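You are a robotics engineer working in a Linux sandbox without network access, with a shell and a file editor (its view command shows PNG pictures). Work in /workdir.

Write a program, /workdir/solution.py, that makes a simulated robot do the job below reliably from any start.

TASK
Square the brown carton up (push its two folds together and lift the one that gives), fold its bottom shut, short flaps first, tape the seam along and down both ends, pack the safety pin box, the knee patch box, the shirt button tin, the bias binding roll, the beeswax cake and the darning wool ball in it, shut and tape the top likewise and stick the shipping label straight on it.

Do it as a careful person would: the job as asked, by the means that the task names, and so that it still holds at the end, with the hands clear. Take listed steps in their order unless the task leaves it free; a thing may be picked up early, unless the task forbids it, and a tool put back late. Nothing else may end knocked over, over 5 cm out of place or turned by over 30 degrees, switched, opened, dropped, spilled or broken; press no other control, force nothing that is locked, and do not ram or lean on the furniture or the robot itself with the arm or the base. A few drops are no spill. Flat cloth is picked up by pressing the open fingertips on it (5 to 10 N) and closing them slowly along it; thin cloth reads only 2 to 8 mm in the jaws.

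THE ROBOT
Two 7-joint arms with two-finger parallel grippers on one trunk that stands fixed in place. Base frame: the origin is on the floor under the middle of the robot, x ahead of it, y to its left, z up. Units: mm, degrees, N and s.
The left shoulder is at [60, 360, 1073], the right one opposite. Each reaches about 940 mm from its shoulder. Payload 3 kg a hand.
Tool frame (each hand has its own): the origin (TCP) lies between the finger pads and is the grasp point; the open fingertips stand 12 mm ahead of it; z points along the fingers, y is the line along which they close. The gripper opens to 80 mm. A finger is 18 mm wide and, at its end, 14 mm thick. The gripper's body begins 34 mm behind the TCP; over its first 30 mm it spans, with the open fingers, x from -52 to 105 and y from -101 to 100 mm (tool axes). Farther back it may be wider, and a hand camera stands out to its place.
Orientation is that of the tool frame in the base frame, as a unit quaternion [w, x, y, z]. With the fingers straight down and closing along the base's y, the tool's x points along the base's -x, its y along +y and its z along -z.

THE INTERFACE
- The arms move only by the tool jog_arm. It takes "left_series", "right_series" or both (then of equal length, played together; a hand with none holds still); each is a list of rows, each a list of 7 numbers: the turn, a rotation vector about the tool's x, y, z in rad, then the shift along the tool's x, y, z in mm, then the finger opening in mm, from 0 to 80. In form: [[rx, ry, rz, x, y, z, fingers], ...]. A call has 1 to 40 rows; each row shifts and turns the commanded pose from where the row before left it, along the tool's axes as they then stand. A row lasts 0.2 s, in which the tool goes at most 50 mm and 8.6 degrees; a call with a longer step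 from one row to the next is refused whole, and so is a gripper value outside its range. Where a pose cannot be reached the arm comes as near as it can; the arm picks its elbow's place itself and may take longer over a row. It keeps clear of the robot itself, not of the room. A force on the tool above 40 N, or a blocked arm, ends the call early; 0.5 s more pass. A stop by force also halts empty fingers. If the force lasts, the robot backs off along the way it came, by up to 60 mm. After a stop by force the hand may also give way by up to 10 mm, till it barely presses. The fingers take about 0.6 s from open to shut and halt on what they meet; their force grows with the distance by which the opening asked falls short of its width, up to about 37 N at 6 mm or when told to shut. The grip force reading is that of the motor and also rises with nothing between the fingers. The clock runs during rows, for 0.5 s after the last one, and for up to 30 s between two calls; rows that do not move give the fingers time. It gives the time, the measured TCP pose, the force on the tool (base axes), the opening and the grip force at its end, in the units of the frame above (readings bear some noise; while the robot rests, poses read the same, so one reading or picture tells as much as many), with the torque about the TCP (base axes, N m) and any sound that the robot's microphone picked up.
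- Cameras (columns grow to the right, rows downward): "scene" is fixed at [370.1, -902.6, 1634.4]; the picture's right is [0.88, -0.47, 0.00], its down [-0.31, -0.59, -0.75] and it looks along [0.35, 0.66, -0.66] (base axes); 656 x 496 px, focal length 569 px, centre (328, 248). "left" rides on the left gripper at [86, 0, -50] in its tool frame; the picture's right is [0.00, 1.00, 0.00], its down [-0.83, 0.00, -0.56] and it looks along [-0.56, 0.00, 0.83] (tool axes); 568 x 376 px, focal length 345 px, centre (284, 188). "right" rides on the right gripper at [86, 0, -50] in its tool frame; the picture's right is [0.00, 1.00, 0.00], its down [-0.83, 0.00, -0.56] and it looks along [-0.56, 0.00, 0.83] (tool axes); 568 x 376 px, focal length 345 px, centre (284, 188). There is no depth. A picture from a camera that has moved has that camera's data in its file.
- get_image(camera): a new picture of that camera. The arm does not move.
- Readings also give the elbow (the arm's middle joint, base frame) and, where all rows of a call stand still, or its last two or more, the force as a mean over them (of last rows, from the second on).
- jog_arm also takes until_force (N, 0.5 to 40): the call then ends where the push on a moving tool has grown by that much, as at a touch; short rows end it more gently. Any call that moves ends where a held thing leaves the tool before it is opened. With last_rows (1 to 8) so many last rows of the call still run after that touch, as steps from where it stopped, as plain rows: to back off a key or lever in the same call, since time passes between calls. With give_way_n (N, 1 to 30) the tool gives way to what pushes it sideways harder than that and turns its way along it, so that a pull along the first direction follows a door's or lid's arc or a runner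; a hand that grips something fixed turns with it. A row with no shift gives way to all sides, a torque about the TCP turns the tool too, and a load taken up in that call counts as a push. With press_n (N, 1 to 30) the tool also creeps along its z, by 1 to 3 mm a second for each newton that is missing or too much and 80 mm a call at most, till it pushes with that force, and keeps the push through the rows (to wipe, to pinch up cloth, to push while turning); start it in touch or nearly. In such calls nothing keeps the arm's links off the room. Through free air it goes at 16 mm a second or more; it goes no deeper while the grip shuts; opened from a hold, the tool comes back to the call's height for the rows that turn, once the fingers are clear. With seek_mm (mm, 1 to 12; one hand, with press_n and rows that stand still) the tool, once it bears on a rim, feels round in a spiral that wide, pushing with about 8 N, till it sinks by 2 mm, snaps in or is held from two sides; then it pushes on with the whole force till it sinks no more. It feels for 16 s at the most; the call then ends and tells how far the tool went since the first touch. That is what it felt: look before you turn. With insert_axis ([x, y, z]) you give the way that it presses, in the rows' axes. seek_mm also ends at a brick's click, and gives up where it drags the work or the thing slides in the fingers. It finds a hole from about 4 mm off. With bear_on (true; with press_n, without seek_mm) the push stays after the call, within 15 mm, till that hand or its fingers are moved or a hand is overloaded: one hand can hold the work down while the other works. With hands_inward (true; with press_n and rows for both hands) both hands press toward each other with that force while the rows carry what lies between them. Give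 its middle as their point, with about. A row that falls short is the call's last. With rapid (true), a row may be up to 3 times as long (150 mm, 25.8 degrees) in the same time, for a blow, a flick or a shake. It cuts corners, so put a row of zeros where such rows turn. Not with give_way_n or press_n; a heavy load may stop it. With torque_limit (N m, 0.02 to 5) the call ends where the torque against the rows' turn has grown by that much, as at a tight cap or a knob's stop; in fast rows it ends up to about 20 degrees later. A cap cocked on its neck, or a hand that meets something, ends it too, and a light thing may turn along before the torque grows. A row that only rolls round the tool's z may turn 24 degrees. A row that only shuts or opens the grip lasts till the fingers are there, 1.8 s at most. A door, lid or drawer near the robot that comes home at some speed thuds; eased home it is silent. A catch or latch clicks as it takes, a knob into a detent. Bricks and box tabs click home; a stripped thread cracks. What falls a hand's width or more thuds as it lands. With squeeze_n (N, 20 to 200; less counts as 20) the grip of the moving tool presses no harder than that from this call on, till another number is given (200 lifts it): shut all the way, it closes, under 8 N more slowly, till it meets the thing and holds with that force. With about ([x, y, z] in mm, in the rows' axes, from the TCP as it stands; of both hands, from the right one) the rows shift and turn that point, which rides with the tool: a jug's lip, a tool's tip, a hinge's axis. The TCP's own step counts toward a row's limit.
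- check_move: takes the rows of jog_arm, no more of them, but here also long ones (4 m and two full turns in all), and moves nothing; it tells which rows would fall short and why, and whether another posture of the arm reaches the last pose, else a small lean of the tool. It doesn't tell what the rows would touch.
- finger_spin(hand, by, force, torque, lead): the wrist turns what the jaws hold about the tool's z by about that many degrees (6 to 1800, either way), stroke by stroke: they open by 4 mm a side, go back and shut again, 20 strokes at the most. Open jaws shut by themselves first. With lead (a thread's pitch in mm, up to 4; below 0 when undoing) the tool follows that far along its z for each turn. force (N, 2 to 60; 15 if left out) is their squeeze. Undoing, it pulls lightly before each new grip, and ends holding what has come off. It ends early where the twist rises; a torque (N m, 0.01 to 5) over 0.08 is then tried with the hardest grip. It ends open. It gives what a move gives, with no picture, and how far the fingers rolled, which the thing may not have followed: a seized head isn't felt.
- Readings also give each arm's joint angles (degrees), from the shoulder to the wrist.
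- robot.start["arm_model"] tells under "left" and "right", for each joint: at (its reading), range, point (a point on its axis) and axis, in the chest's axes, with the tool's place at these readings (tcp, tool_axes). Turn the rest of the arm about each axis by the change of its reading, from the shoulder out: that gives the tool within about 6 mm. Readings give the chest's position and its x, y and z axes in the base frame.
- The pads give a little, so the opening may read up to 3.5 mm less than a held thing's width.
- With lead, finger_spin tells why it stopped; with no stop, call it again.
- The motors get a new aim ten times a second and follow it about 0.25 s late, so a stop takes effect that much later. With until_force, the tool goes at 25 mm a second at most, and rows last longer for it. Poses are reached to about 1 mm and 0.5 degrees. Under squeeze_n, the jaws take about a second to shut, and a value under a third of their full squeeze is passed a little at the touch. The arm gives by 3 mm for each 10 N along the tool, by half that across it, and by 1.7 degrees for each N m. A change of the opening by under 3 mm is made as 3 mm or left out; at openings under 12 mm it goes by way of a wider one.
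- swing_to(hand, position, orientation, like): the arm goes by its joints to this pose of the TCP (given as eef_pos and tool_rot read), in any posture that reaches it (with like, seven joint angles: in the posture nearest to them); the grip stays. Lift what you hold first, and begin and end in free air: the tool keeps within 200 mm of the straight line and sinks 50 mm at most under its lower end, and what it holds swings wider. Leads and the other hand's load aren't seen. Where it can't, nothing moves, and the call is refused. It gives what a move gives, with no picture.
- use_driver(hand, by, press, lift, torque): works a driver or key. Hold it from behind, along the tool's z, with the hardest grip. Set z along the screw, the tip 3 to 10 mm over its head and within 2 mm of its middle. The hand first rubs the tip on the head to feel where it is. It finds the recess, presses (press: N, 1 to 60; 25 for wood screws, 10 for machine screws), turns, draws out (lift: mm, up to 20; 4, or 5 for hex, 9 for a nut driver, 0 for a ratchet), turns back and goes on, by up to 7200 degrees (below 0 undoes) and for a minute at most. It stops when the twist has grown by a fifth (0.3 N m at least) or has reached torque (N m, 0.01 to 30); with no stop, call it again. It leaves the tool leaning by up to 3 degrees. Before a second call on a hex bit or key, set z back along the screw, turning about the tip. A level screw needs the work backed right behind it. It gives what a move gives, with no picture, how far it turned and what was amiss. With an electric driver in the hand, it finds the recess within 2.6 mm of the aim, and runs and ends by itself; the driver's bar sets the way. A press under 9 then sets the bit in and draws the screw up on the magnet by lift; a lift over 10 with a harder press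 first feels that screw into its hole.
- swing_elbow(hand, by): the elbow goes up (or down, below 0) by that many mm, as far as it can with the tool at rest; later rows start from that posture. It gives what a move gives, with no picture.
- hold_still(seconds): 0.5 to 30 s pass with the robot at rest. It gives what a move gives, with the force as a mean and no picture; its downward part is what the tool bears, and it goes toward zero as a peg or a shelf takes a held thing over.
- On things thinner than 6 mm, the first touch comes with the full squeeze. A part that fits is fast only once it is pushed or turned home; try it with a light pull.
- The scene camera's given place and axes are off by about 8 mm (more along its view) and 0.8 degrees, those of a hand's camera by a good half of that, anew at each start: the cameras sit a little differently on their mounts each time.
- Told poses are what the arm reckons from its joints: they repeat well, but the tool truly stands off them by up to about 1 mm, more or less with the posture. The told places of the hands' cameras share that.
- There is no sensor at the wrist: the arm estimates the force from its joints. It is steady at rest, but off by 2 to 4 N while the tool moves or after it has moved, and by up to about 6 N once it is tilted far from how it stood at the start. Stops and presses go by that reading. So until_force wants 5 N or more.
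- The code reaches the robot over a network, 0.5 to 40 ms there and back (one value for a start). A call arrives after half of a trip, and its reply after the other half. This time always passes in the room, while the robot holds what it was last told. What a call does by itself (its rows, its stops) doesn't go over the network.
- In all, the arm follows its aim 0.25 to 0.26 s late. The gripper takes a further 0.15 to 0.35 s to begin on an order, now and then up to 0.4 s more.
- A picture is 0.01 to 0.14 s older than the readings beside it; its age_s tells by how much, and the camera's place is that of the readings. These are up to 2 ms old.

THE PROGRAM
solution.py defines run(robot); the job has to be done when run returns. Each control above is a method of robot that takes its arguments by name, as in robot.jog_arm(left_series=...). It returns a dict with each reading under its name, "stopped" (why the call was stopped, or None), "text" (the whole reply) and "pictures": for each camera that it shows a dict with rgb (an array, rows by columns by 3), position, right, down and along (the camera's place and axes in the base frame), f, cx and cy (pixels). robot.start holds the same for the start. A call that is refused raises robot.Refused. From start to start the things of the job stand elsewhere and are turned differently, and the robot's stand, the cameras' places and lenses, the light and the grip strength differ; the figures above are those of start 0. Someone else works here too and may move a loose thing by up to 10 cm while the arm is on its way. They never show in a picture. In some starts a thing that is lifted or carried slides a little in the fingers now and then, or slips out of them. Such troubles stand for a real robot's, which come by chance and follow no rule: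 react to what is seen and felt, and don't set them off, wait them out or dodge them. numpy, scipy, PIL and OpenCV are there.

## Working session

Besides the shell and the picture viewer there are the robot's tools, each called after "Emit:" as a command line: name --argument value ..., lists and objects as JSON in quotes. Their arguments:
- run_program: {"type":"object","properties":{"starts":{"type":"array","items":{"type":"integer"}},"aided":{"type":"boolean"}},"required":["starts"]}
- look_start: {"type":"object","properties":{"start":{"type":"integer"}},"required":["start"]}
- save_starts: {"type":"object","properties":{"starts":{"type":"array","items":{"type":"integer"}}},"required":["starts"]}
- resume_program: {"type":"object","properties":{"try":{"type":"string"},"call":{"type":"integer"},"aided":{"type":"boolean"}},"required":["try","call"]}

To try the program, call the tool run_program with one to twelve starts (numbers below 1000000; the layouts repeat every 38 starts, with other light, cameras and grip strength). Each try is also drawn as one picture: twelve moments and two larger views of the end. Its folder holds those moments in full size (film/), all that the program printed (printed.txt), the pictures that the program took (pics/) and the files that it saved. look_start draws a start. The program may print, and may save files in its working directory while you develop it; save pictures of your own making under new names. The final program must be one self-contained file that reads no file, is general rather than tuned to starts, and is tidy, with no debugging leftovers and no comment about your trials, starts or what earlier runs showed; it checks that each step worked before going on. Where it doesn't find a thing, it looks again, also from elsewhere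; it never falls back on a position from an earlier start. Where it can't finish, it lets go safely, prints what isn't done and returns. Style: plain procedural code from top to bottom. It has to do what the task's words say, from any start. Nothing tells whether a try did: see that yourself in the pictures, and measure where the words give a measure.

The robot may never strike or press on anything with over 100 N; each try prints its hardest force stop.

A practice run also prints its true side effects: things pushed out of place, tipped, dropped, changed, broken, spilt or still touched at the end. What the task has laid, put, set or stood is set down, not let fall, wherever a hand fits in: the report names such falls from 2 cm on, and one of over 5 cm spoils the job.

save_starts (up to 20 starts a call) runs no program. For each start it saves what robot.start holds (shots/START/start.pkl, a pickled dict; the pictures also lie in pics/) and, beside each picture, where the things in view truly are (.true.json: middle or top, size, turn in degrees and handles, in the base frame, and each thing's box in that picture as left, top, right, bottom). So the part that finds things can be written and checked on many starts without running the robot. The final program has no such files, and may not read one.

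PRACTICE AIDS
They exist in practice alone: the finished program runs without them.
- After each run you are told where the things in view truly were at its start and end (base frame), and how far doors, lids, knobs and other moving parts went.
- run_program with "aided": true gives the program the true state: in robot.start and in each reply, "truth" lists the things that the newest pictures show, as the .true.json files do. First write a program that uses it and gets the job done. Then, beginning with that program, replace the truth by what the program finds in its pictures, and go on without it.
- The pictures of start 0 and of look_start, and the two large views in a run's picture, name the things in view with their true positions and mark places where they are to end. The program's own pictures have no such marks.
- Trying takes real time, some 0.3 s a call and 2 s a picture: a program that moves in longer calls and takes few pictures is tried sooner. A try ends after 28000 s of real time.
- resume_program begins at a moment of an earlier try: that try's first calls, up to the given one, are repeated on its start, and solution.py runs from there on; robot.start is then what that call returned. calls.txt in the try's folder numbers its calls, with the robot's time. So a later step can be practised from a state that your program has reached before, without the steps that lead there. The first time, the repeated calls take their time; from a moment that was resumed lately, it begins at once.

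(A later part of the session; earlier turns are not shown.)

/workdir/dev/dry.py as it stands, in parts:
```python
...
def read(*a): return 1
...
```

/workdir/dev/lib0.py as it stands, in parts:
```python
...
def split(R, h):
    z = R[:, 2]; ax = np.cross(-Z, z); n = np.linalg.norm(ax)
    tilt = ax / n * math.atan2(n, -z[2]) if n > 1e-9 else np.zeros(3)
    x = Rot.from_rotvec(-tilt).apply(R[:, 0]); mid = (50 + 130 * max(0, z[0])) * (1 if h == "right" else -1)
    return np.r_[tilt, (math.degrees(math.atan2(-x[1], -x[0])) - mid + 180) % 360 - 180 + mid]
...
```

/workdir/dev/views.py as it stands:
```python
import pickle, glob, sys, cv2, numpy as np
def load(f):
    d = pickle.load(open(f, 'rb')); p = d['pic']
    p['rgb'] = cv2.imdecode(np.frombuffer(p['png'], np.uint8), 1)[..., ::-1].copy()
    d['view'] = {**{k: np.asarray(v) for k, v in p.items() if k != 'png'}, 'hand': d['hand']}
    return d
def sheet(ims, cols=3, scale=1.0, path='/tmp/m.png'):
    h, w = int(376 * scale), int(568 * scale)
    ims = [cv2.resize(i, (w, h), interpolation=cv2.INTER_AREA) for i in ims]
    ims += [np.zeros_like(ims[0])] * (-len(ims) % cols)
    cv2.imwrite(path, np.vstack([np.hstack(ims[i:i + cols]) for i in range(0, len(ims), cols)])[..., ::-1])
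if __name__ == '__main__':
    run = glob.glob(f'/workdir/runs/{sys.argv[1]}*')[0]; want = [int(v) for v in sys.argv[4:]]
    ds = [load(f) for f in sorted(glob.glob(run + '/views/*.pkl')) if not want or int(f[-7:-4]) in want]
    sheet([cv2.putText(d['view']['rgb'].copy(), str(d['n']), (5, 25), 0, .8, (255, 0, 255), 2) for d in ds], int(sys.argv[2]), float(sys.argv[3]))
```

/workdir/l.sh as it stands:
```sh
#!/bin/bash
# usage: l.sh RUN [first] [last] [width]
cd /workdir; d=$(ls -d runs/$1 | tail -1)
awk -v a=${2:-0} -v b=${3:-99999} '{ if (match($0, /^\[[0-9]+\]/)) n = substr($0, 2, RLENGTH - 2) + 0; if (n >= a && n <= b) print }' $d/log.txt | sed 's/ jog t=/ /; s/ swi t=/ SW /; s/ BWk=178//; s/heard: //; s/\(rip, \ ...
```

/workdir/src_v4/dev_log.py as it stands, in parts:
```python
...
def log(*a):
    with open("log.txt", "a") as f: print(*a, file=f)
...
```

View /tmp/w109.png

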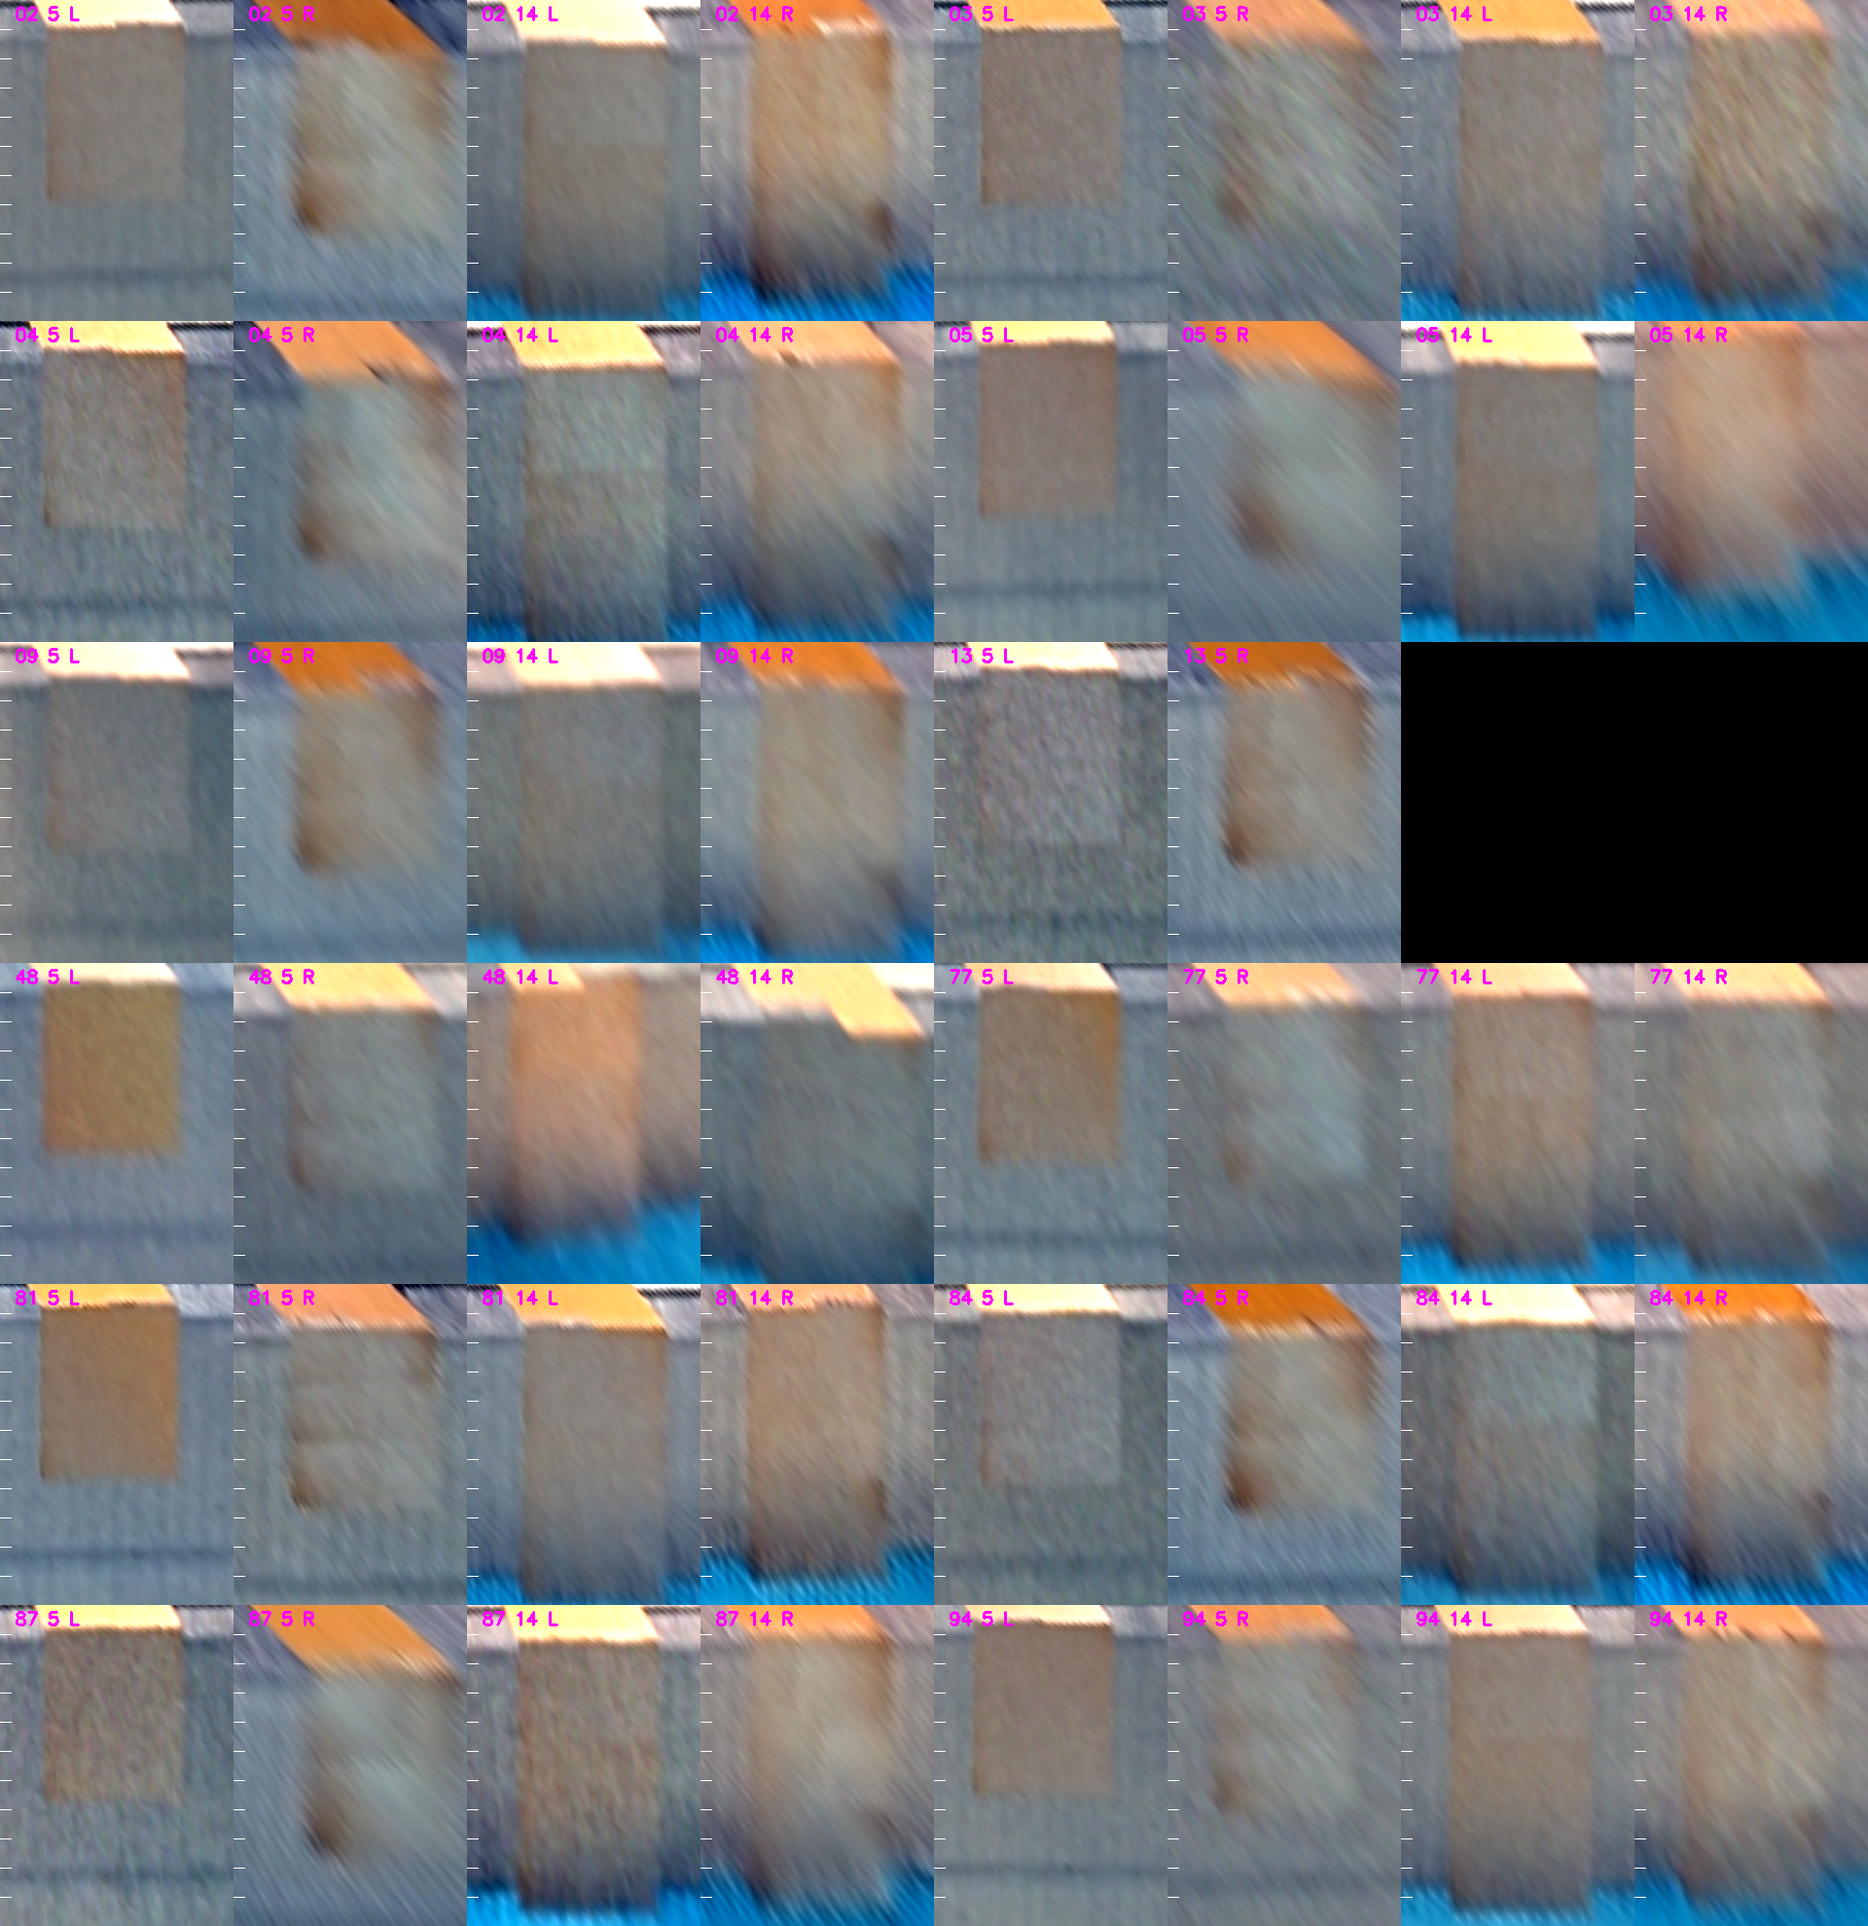

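```bash
cd /workdir && cat > dev/tops.py <<'P'
import sys, glob, pickle, os, re
sys.path.insert(0, '/workdir/dev')
from views import load
ims = []
for run in sorted(glob.glob('/workdir/runs/' + sys.argv[1] + '*')):
    txt = open(run + '/log.txt').read()
    if '==== 14' not in txt: continue
    ns = re.findall(r'\[(\d+)\] views_of_carton:\d+ photo (?:left|right)', txt.split('==== 14')[1])
    import cv2, numpy as np
    for n in (ns[1], ns[-1]):
        im = load(f'{run}/views/{int(n):03d}.pkl')['view']['rgb'][40:300, 130:440].copy()
        ims.append(cv2.putText(im, run.split('start')[1], (5, 20), 0, .7, (255, 0, 255), 2))
ims += [ims[0] * 0] * (-len(ims) % 6)
cv2.imwrite('/tmp/m.png', np.vstack([np.hstack(ims[i:i + 6]) for i in range(0, len(ims), 6)])[..., ::-1])
P
python3 dev/tops.py 109; ./l.sh 109_start148 0 9999 200 | sed -n '/==== 12/,/==== 14/p' | tail -62
```

```text
[348] fold_shut:1014 734 |r 635,-190,1005.4 F=0.3,6.0,1.3 g=3.2
[349] fold_shut:1015 736 |l 698,-46,1076.5 F=-0.3,-0.9,-1.6 g=79.9
[350] fold_shut:1016 740 |l 730,-98,1043.8 F=0.1,-0.4,-1.6 g=79.9
[351] fold_shut:1017 746 |l 661,-20,1023.7 F=-0.8,1.0,1.7 g=52.2
[352] fold_shut:1018 748 |r 634,-190,1005.8 F=-1.5,4.0,-1.2 g=14.4
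[353] fold_shut:1019 751 |r 605,-393,1141.9 F=0.1,1.1,-3.2 g=79.6
[354] hold_seam:977 754 |l 662,-21,991.5 F=0.1,-1.5,8.4 g=35.3
[355] bear_down:963 754 |l 662,-20,989.8 F=0.6,-1.7,8.4 g=35.3
[356] bear_down:963 755 |l 662,-21,989.3 F=-1.1,-0.2,10.4 g=35.6
[357] bear_down:963 756 |l 662,-21,989.3 F=0.8,-1.4,11.1 g=35.6
[358] bear_down:963 757 |l 662,-21,989.1 F=0.7,-1.5,12.5 g=35.6
[359] bear_down:963 757 |l 662,-21,989.0 F=0.8,-1.3,12.4 g=35.6
[360] bear_down:963 758 |l 662,-21,988.9 F=0.4,-1.3,14.1 g=35.6
==== 13 taping the top call 360 cpu 48 [665.8 -94.5  -2.1]
[361] face:325 SW 760 |l 662,-21,988.9 F=1.0,-3.2,13.8 g=35.6 |r 684,-300,1203.7 F=-0.3,0.9,-0.2 g=79.6 q=1,13,1,83,10,85,-93
[362] views_of_carton:708 photo right
[363] face:325 SW 762 |l 662,-21,988.8 F=0.9,-1.3,14.1 g=35.6 |r 532,-253,1203.4 F=-0.5,-0.8,-1.4 g=79.6 q=10,-19,0,122,7,70,-41
[364] views_of_carton:708 photo right
   fit shut [665.8 -94.5  -2.1] -> [660.8 -95.1  -0.7] shear 88.6 share 0.91 [89. 86. 89. 88.]
[365] take_gun:1123 SW 764 |l 662,-21,988.8 F=0.4,-1.1,14.2 g=35.6 |r 730,-487,1113.2 F=-0.1,-0.8,-0.5 g=79.6 q=-10,23,-0,80,0,76,-12
[366] has_moved:594 photo right
   find tape gun [ 774.9 -467.9    1.2] true None
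[367] take_gun:1131 767 |l 662,-21,988.8 F=0.7,-1.9,14.0 g=35.6 |r 729,-487,973.8 F=-1.2,0.3,-1.3 g=39.6
[368] take_gun:1132 769 |l 662,-21,988.8 F=0.2,-1.2,14.5 g=35.6 |r 730,-487,923.6 F=-0.1,-0.3,0.7 g=39.6
[369] take_gun:1133 770 |l 662,-21,988.8 F=0.6,-1.4,14.2 g=35.6 |r 730,-487,923.7 F=-0.4,0.1,0.2 g=22.0
[370] take_gun:1136 772 |l 662,-21,988.8 F=0.3,-1.3,14.3 g=35.6 |r 730,-487,1053.8 F=-0.2,0.0,-5.9 g=22.0
[371] run_tape:1178 778 |l 662,-21,988.8 F=0.0,-1.8,14.6 g=35.6 |r 644,-239,1122.2 F=1.9,0.3,0.5 g=22.0 TIGHT r j5=-157
[372] press:1171 779 |l 662,-21,988.8 F=-0.1,-1.4,14.7 g=35.6 |r 644,-228,1122.7 F=2.9,0.0,0.6 g=22.0 TIGHT r j5=-156
[373] press:1171 780 |l 662,-21,988.8 F=0.1,-1.2,14.5 g=35.6 |r 644,-225,1121.8 F=3.4,-1.8,0.3 g=22.0 TIGHT r j5=-155
[374] press:1171 781 |l 662,-21,988.8 F=0.4,-1.4,14.3 g=35.6 |r 645,-224,1122.5 F=2.5,-2.9,1.0 g=22.0
[375] press:1171 781 |l 662,-21,988.8 F=-0.2,-1.1,14.8 g=35.6 |r 645,-223,1121.8 F=2.8,-3.2,0.8 g=22.0
[376] press:1171 782 |l 662,-21,988.8 F=0.2,-1.2,14.3 g=35.6 |r 645,-222,1122.1 F=2.9,-3.7,0.7 g=22.0 <rip>
[377] run_tape:1181 787 |l 662,-20,988.8 F=0.2,-1.2,14.5 g=35.6 |r 645,-198,1184.2 F=3.2,-0.9,1.0 g=22.0 <rip>
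[378] press:1171 788 |l 662,-20,988.8 F=0.2,-1.4,14.5 g=35.6 |r 645,-198,1175.7 F=3.6,1.6,2.1 g=22.0
[379] press:1171 789 |l 662,-20,988.8 F=0.7,-1.2,14.1 g=35.6 |r 645,-199,1175.1 F=3.0,1.0,6.1 g=22.0 <rip>
[380] press:1171 789 |l 662,-20,988.8 F=1.0,-1.5,14.1 g=35.6 |r 644,-199,1175.1 F=3.1,1.0,9.2 g=22.0
[381] run_tape:1185 791 |l 662,-20,988.8 F=1.0,-1.8,13.9 g=35.6 |r 646,-176,1175.0 F=1.6,-1.3,8.0 g=22.0 <rip>
[382] run_tape:1188 794 |l 704,449,1179.9 F=-0.2,-0.5,-1.8 g=36.0 |r 646,-176,1175.0 F=3.4,0.6,7.5 g=22.0
[383] run_tape:1189 SW 797 |l 705,450,1180.0 F=-0.6,-0.5,-0.7 g=36.0 |r 646,-176,1175.0 F=2.8,2.2,6.8 g=22.0 q=-73,10,68,104,-9,51,-2
[384] run_tape:1190 804 |r 650,137,1115.1 F=3.4,0.3,8.4 g=22.0 <rip+ rip>
[385] run_tape:1191 806 |r 651,195,1012.9 F=1.8,0.4,5.7 g=22.0
[386] run_tape:1194 810 |l 652,-80,1007.4 F=-0.3,0.7,-0.8 g=20.2 |r 651,195,1012.8 F=1.7,0.5,5.3 g=22.0
[387] run_tape:1195 812 |l 652,-80,987.7 F=0.5,0.6,-0.4 g=20.2 |r 651,195,1012.9 F=1.8,0.5,5.4 g=22.0
[388] bear_down:963 812 |l 652,-80,986.5 F=-0.3,0.2,3.7 g=20.2 |r 651,195,1012.9 F=1.9,0.4,5.3 g=22.0
[389] bear_down:963 813 |l 652,-80,986.5 F=-1.2,1.3,8.8 g=20.2 |r 651,195,1013.0 F=1.9,0.1,5.2 g=22.0
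[390] bear_down:963 814 |l 652,-80,986.4 F=-2.0,2.1,12.3 g=20.2 |r 651,195,1013.0 F=2.1,0.1,5.1 g=22.0
[391] bear_down:963 815 |l 652,-80,986.4 F=-1.9,2.1,12.4 g=20.2 |r 651,195,1013.0 F=1.9,0.0,5.2 g=22.0
[392] bear_down:963 815 |l 652,-80,986.4 F=-2.3,2.6,14.1 g=20.2 |r 650,195,1013.1 F=2.1,0.1,5.2 g=22.0
[393] run_tape:1198 818 |l 652,-80,986.4 F=-2.6,2.6,14.2 g=20.2 |r 651,219,999.5 F=1.6,0.4,1.8 g=22.0
[394] press:1171 819 |l 652,-81,986.5 F=-0.8,-1.0,14.7 g=20.2 |r 649,213,1003.1 F=1.6,10.0,1.0 g=22.0 <rip>
[395] press:1171 820 |l 652,-81,986.5 F=-1.2,-0.7,14.8 g=20.2 |r 649,213,1002.7 F=1.7,7.1,0.7 g=22.0
[396] press:1171 821 |l 652,-81,986.5 F=-2.0,-0.2,15.1 g=20.2 |r 649,204,1015.9 F=3.2,8.0,0.2 g=22.0 <rip>
[397] press:1171 822 |l 652,-81,986.5 F=-1.9,0.0,15.1 g=20.2 |r 649,190,1025.5 F=4.5,6.6,-0.7 g=22.0 <rip>
[398] run_tape:1202 824 |l 652,-81,986.5 F=-2.0,0.1,15.1 g=20.2 |r 651,200,1025.9 F=4.3,-0.7,-0.3 g=22.0
[399] run_tape:1205 828 |l 705,450,1180.0 F=-1.0,1.1,-0.4 g=20.2
[400] run_tape:1206 831 |r 651,171,1175.5 F=4.0,0.2,0.6 g=22.0 <snap>
[401] run_tape:1208 834 |r 644,-235,1202.6 F=1.6,2.2,1.9 g=22.0
[402] put_gun_back:1144 840 |r 730,-488,963.4 F=-0.6,0.1,-5.6 g=22.0
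[403] put_gun_back:1145 841 |r 730,-487,924.0 F=0.9,0.8,-4.1 g=22.0
[404] put_gun_back:1146 843 |r 730,-487,923.9 F=-0.9,0.3,-1.1 g=50.0
[405] put_gun_back:1148 845 |r 730,-487,1174.3 F=-1.4,-1.2,-2.6 g=50.0
==== 14 labelling call 405 cpu 50 [660.8 -95.1  -0.7]
```

View /tmp/m.png

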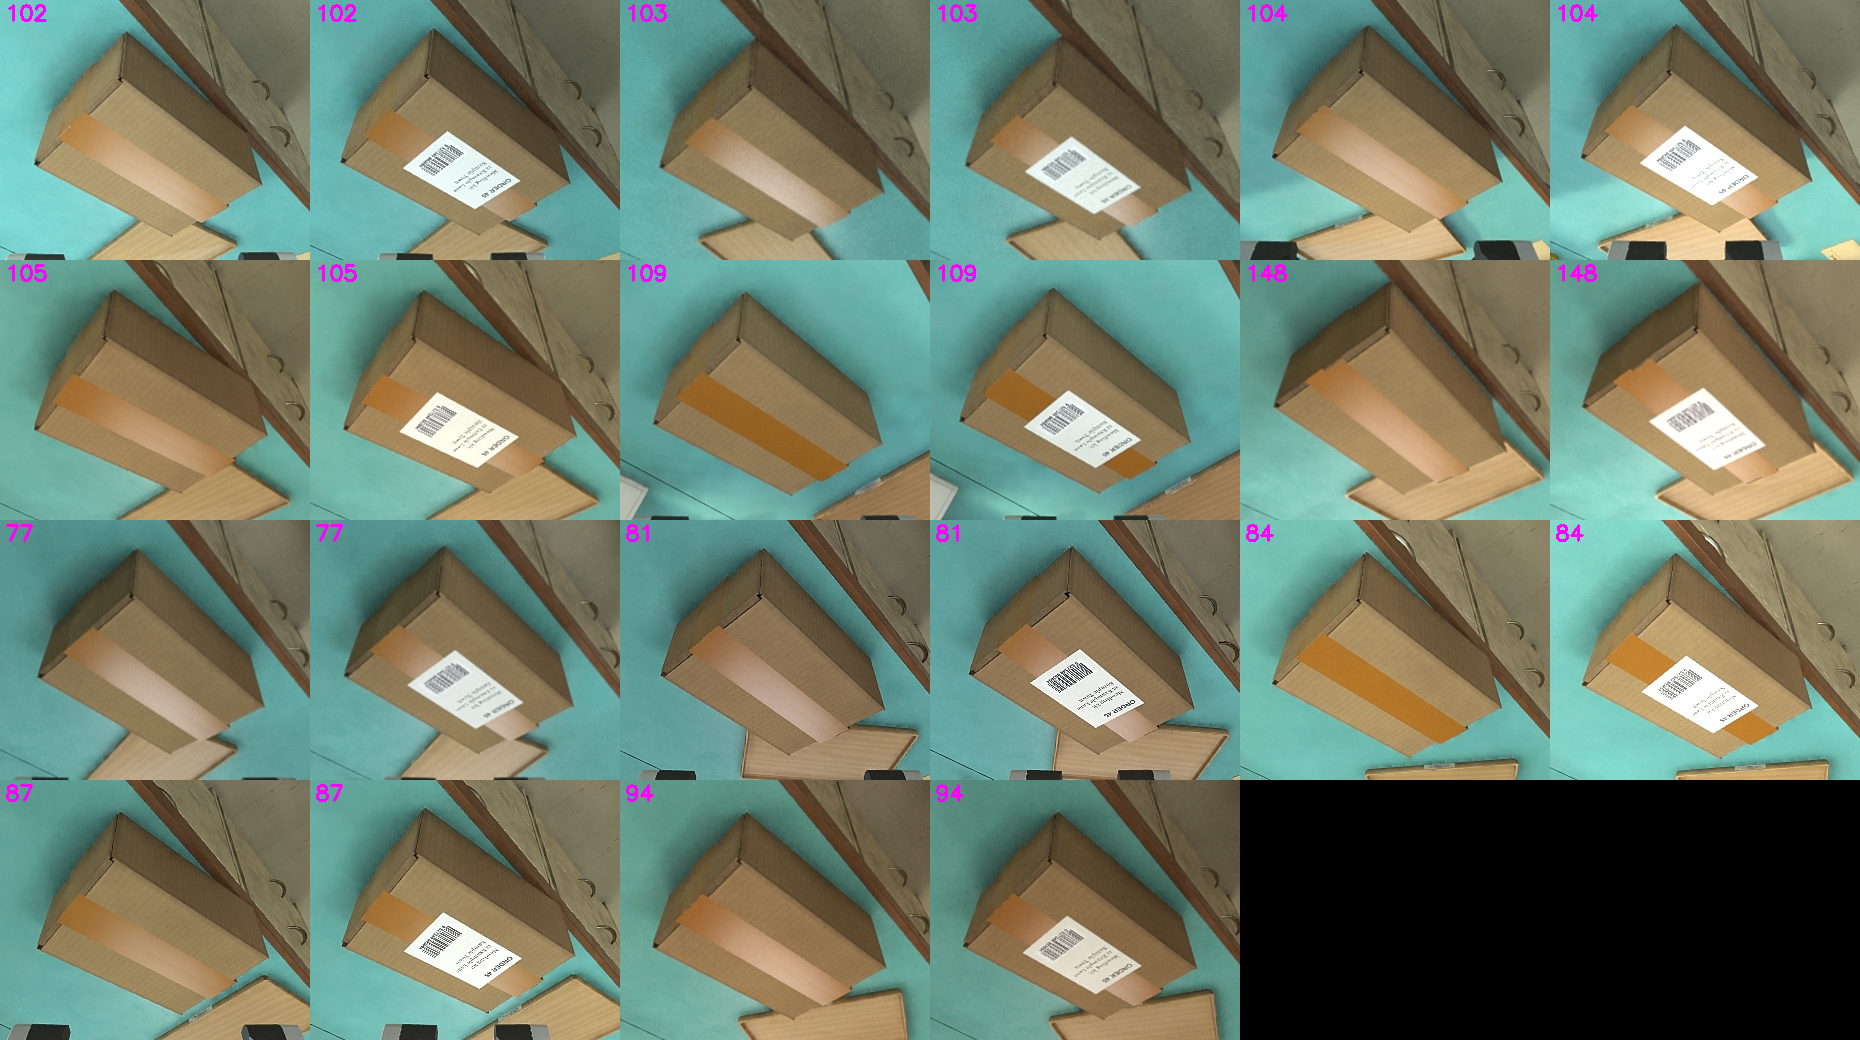

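View /workdir/runs/109_start113/film.png

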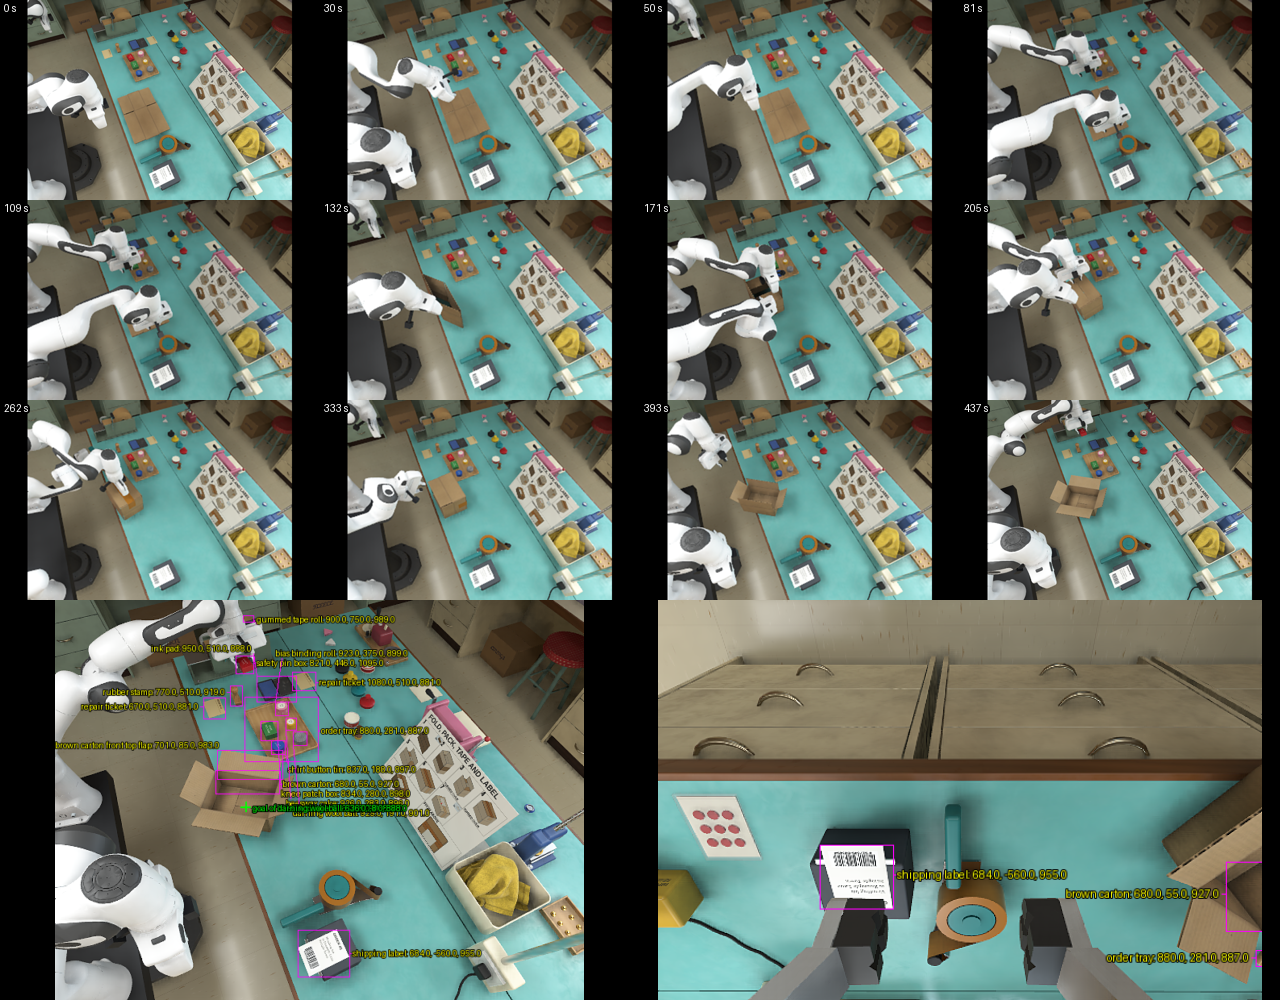

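```bash
cd /workdir && grep -c REFUSED runs/109*/log.txt runs/093*/log.txt runs/092*/log.txt | grep -v ":0"; grep -h -B1 -A1 REFUSED runs/109*/log.txt runs/093*/log.txt runs/092*/log.txt | cut -c1-170 | head -70; tail -8 runs/109_start113/calls.txt | cut -c1-250; python3 - <<'P'
import pickle,glob
d = pickle.load(open(sorted(glob.glob('/workdir/runs/109_start113/views/*.pkl'))[-1],'rb')); print(d['reading']['left_joint angles'], d['reading']['left_elbow'], d['reading']['left_tool_rot'])
P
```

```text
runs/109_start102/log.txt:2
runs/109_start113/log.txt:4
runs/109_start148/log.txt:4
runs/109_start77/log.txt:2
runs/109_start84/log.txt:2
runs/093_start68/log.txt:1
[247] set_in_carton:1368 jog t=514 |l 870,247,1108.2 F=-3.5,2.3,-0.2 g=49.1
[247] set_in_carton:1369 swing_to REFUSED it found no way there; nothing moved
[247] set_in_carton:1369 swing_to REFUSED it found no way there; nothing moved
[248] set_in_carton:1369 swi t=520 |l 638,196,1230.0 F=1.1,1.8,-1.1 g=49.1 q=19,8,-3,85,0,87,15
--
[214] set_in_carton:1368 jog t=437 |l 821,447,1105.0 F=1.9,-1.1,1.0 g=42.8
[214] set_in_carton:1369 swing_to REFUSED it found no way there; nothing moved
[214] set_in_carton:1369 swing_to REFUSED it found no way there; nothing moved
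[214] set_in_carton:1369 swing_to REFUSED it found no way there; nothing moved
[214] set_in_carton:1369 swing_to REFUSED it found no way there; nothing moved
TROUBLE the arm found no way to a pose ['do:1560', 'pack_items:1392', 'set_in_carton:1369', 'swing:305']
--
[245] set_in_carton:1368 jog t=510 |l 648,164,1106.1 F=-0.8,-1.0,-1.9 g=60.5
[245] set_in_carton:1369 swing_to REFUSED it found no way there; nothing moved
[245] set_in_carton:1369 swing_to REFUSED it found no way there; nothing moved
[246] set_in_carton:1369 swi t=513 |l 589,150,1230.2 F=-1.0,-1.5,-1.5 g=60.5 q=15,2,7,93,-0,86,22
--
[296] set_in_carton:1368 jog t=616 |l 689,142,1105.5 F=0.1,1.1,-1.3 g=38.5
[296] set_in_carton:1369 swing_to REFUSED it found no way there; nothing moved
[296] set_in_carton:1369 swing_to REFUSED it found no way there; nothing moved
[297] set_in_carton:1369 swi t=620 |l 590,123,1230.2 F=0.4,-0.1,-0.6 g=38.5 q=22,4,2,90,-0,86,24
--
[218] set_in_carton:1368 jog t=454 |l 754,139,1108.6 F=-0.8,2.8,-1.1 g=47.1
[218] set_in_carton:1369 swing_to REFUSED it found no way there; nothing moved
[218] set_in_carton:1369 swing_to REFUSED it found no way there; nothing moved
[219] set_in_carton:1369 swi t=459 |l 599,133,1230.1 F=-1.0,1.3,-1.3 g=47.1 q=25,5,-2,89,0,86,23
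--
[210] set_in_carton:1368 jog t=444 |l 744,344,1097.1 F=1.6,-0.1,-0.6 g=42.9 <left hand out of reach, approached as far as the arm can: row 7 (row 7: the arm is stretched;
[210] set_in_carton:1369 swing_to REFUSED it found no way there; nothing moved
[210] set_in_carton:1369 swing_to REFUSED it found no way there; nothing moved
[211] set_in_carton:1369 swi t=448 |l 610,251,1230.0 F=0.4,-0.5,1.4 g=42.9 q=0,0,11,95,0,85,11
--
[129] park:308 swi t=277 |r 420,-429,1229.5 F=-0.4,-0.4,2.6 g=50.3 q=-12,-34,0,128,0,86,-11
[129] look_down:571 swing_to REFUSED it found no way there; nothing moved
[130] look_down:571 swi t=284 |r 719,-513,1270.5 F=-1.9,0.4,2.3 g=50.3 q=89,-19,-94,97,-18,48,-183
210 430.2 s jog_arm
211 431.9 s jog_arm
212 431.9 s get_image
213 434.3 s jog_arm
214 436.6 s jog_arm
215 437.0 s get_image
216 437.0 s get_image
217 437.0 s get_imageTraceback (most recent call last):
  File "<stdin>", line 2, in <module>
KeyError: 'left_joint angles'
```

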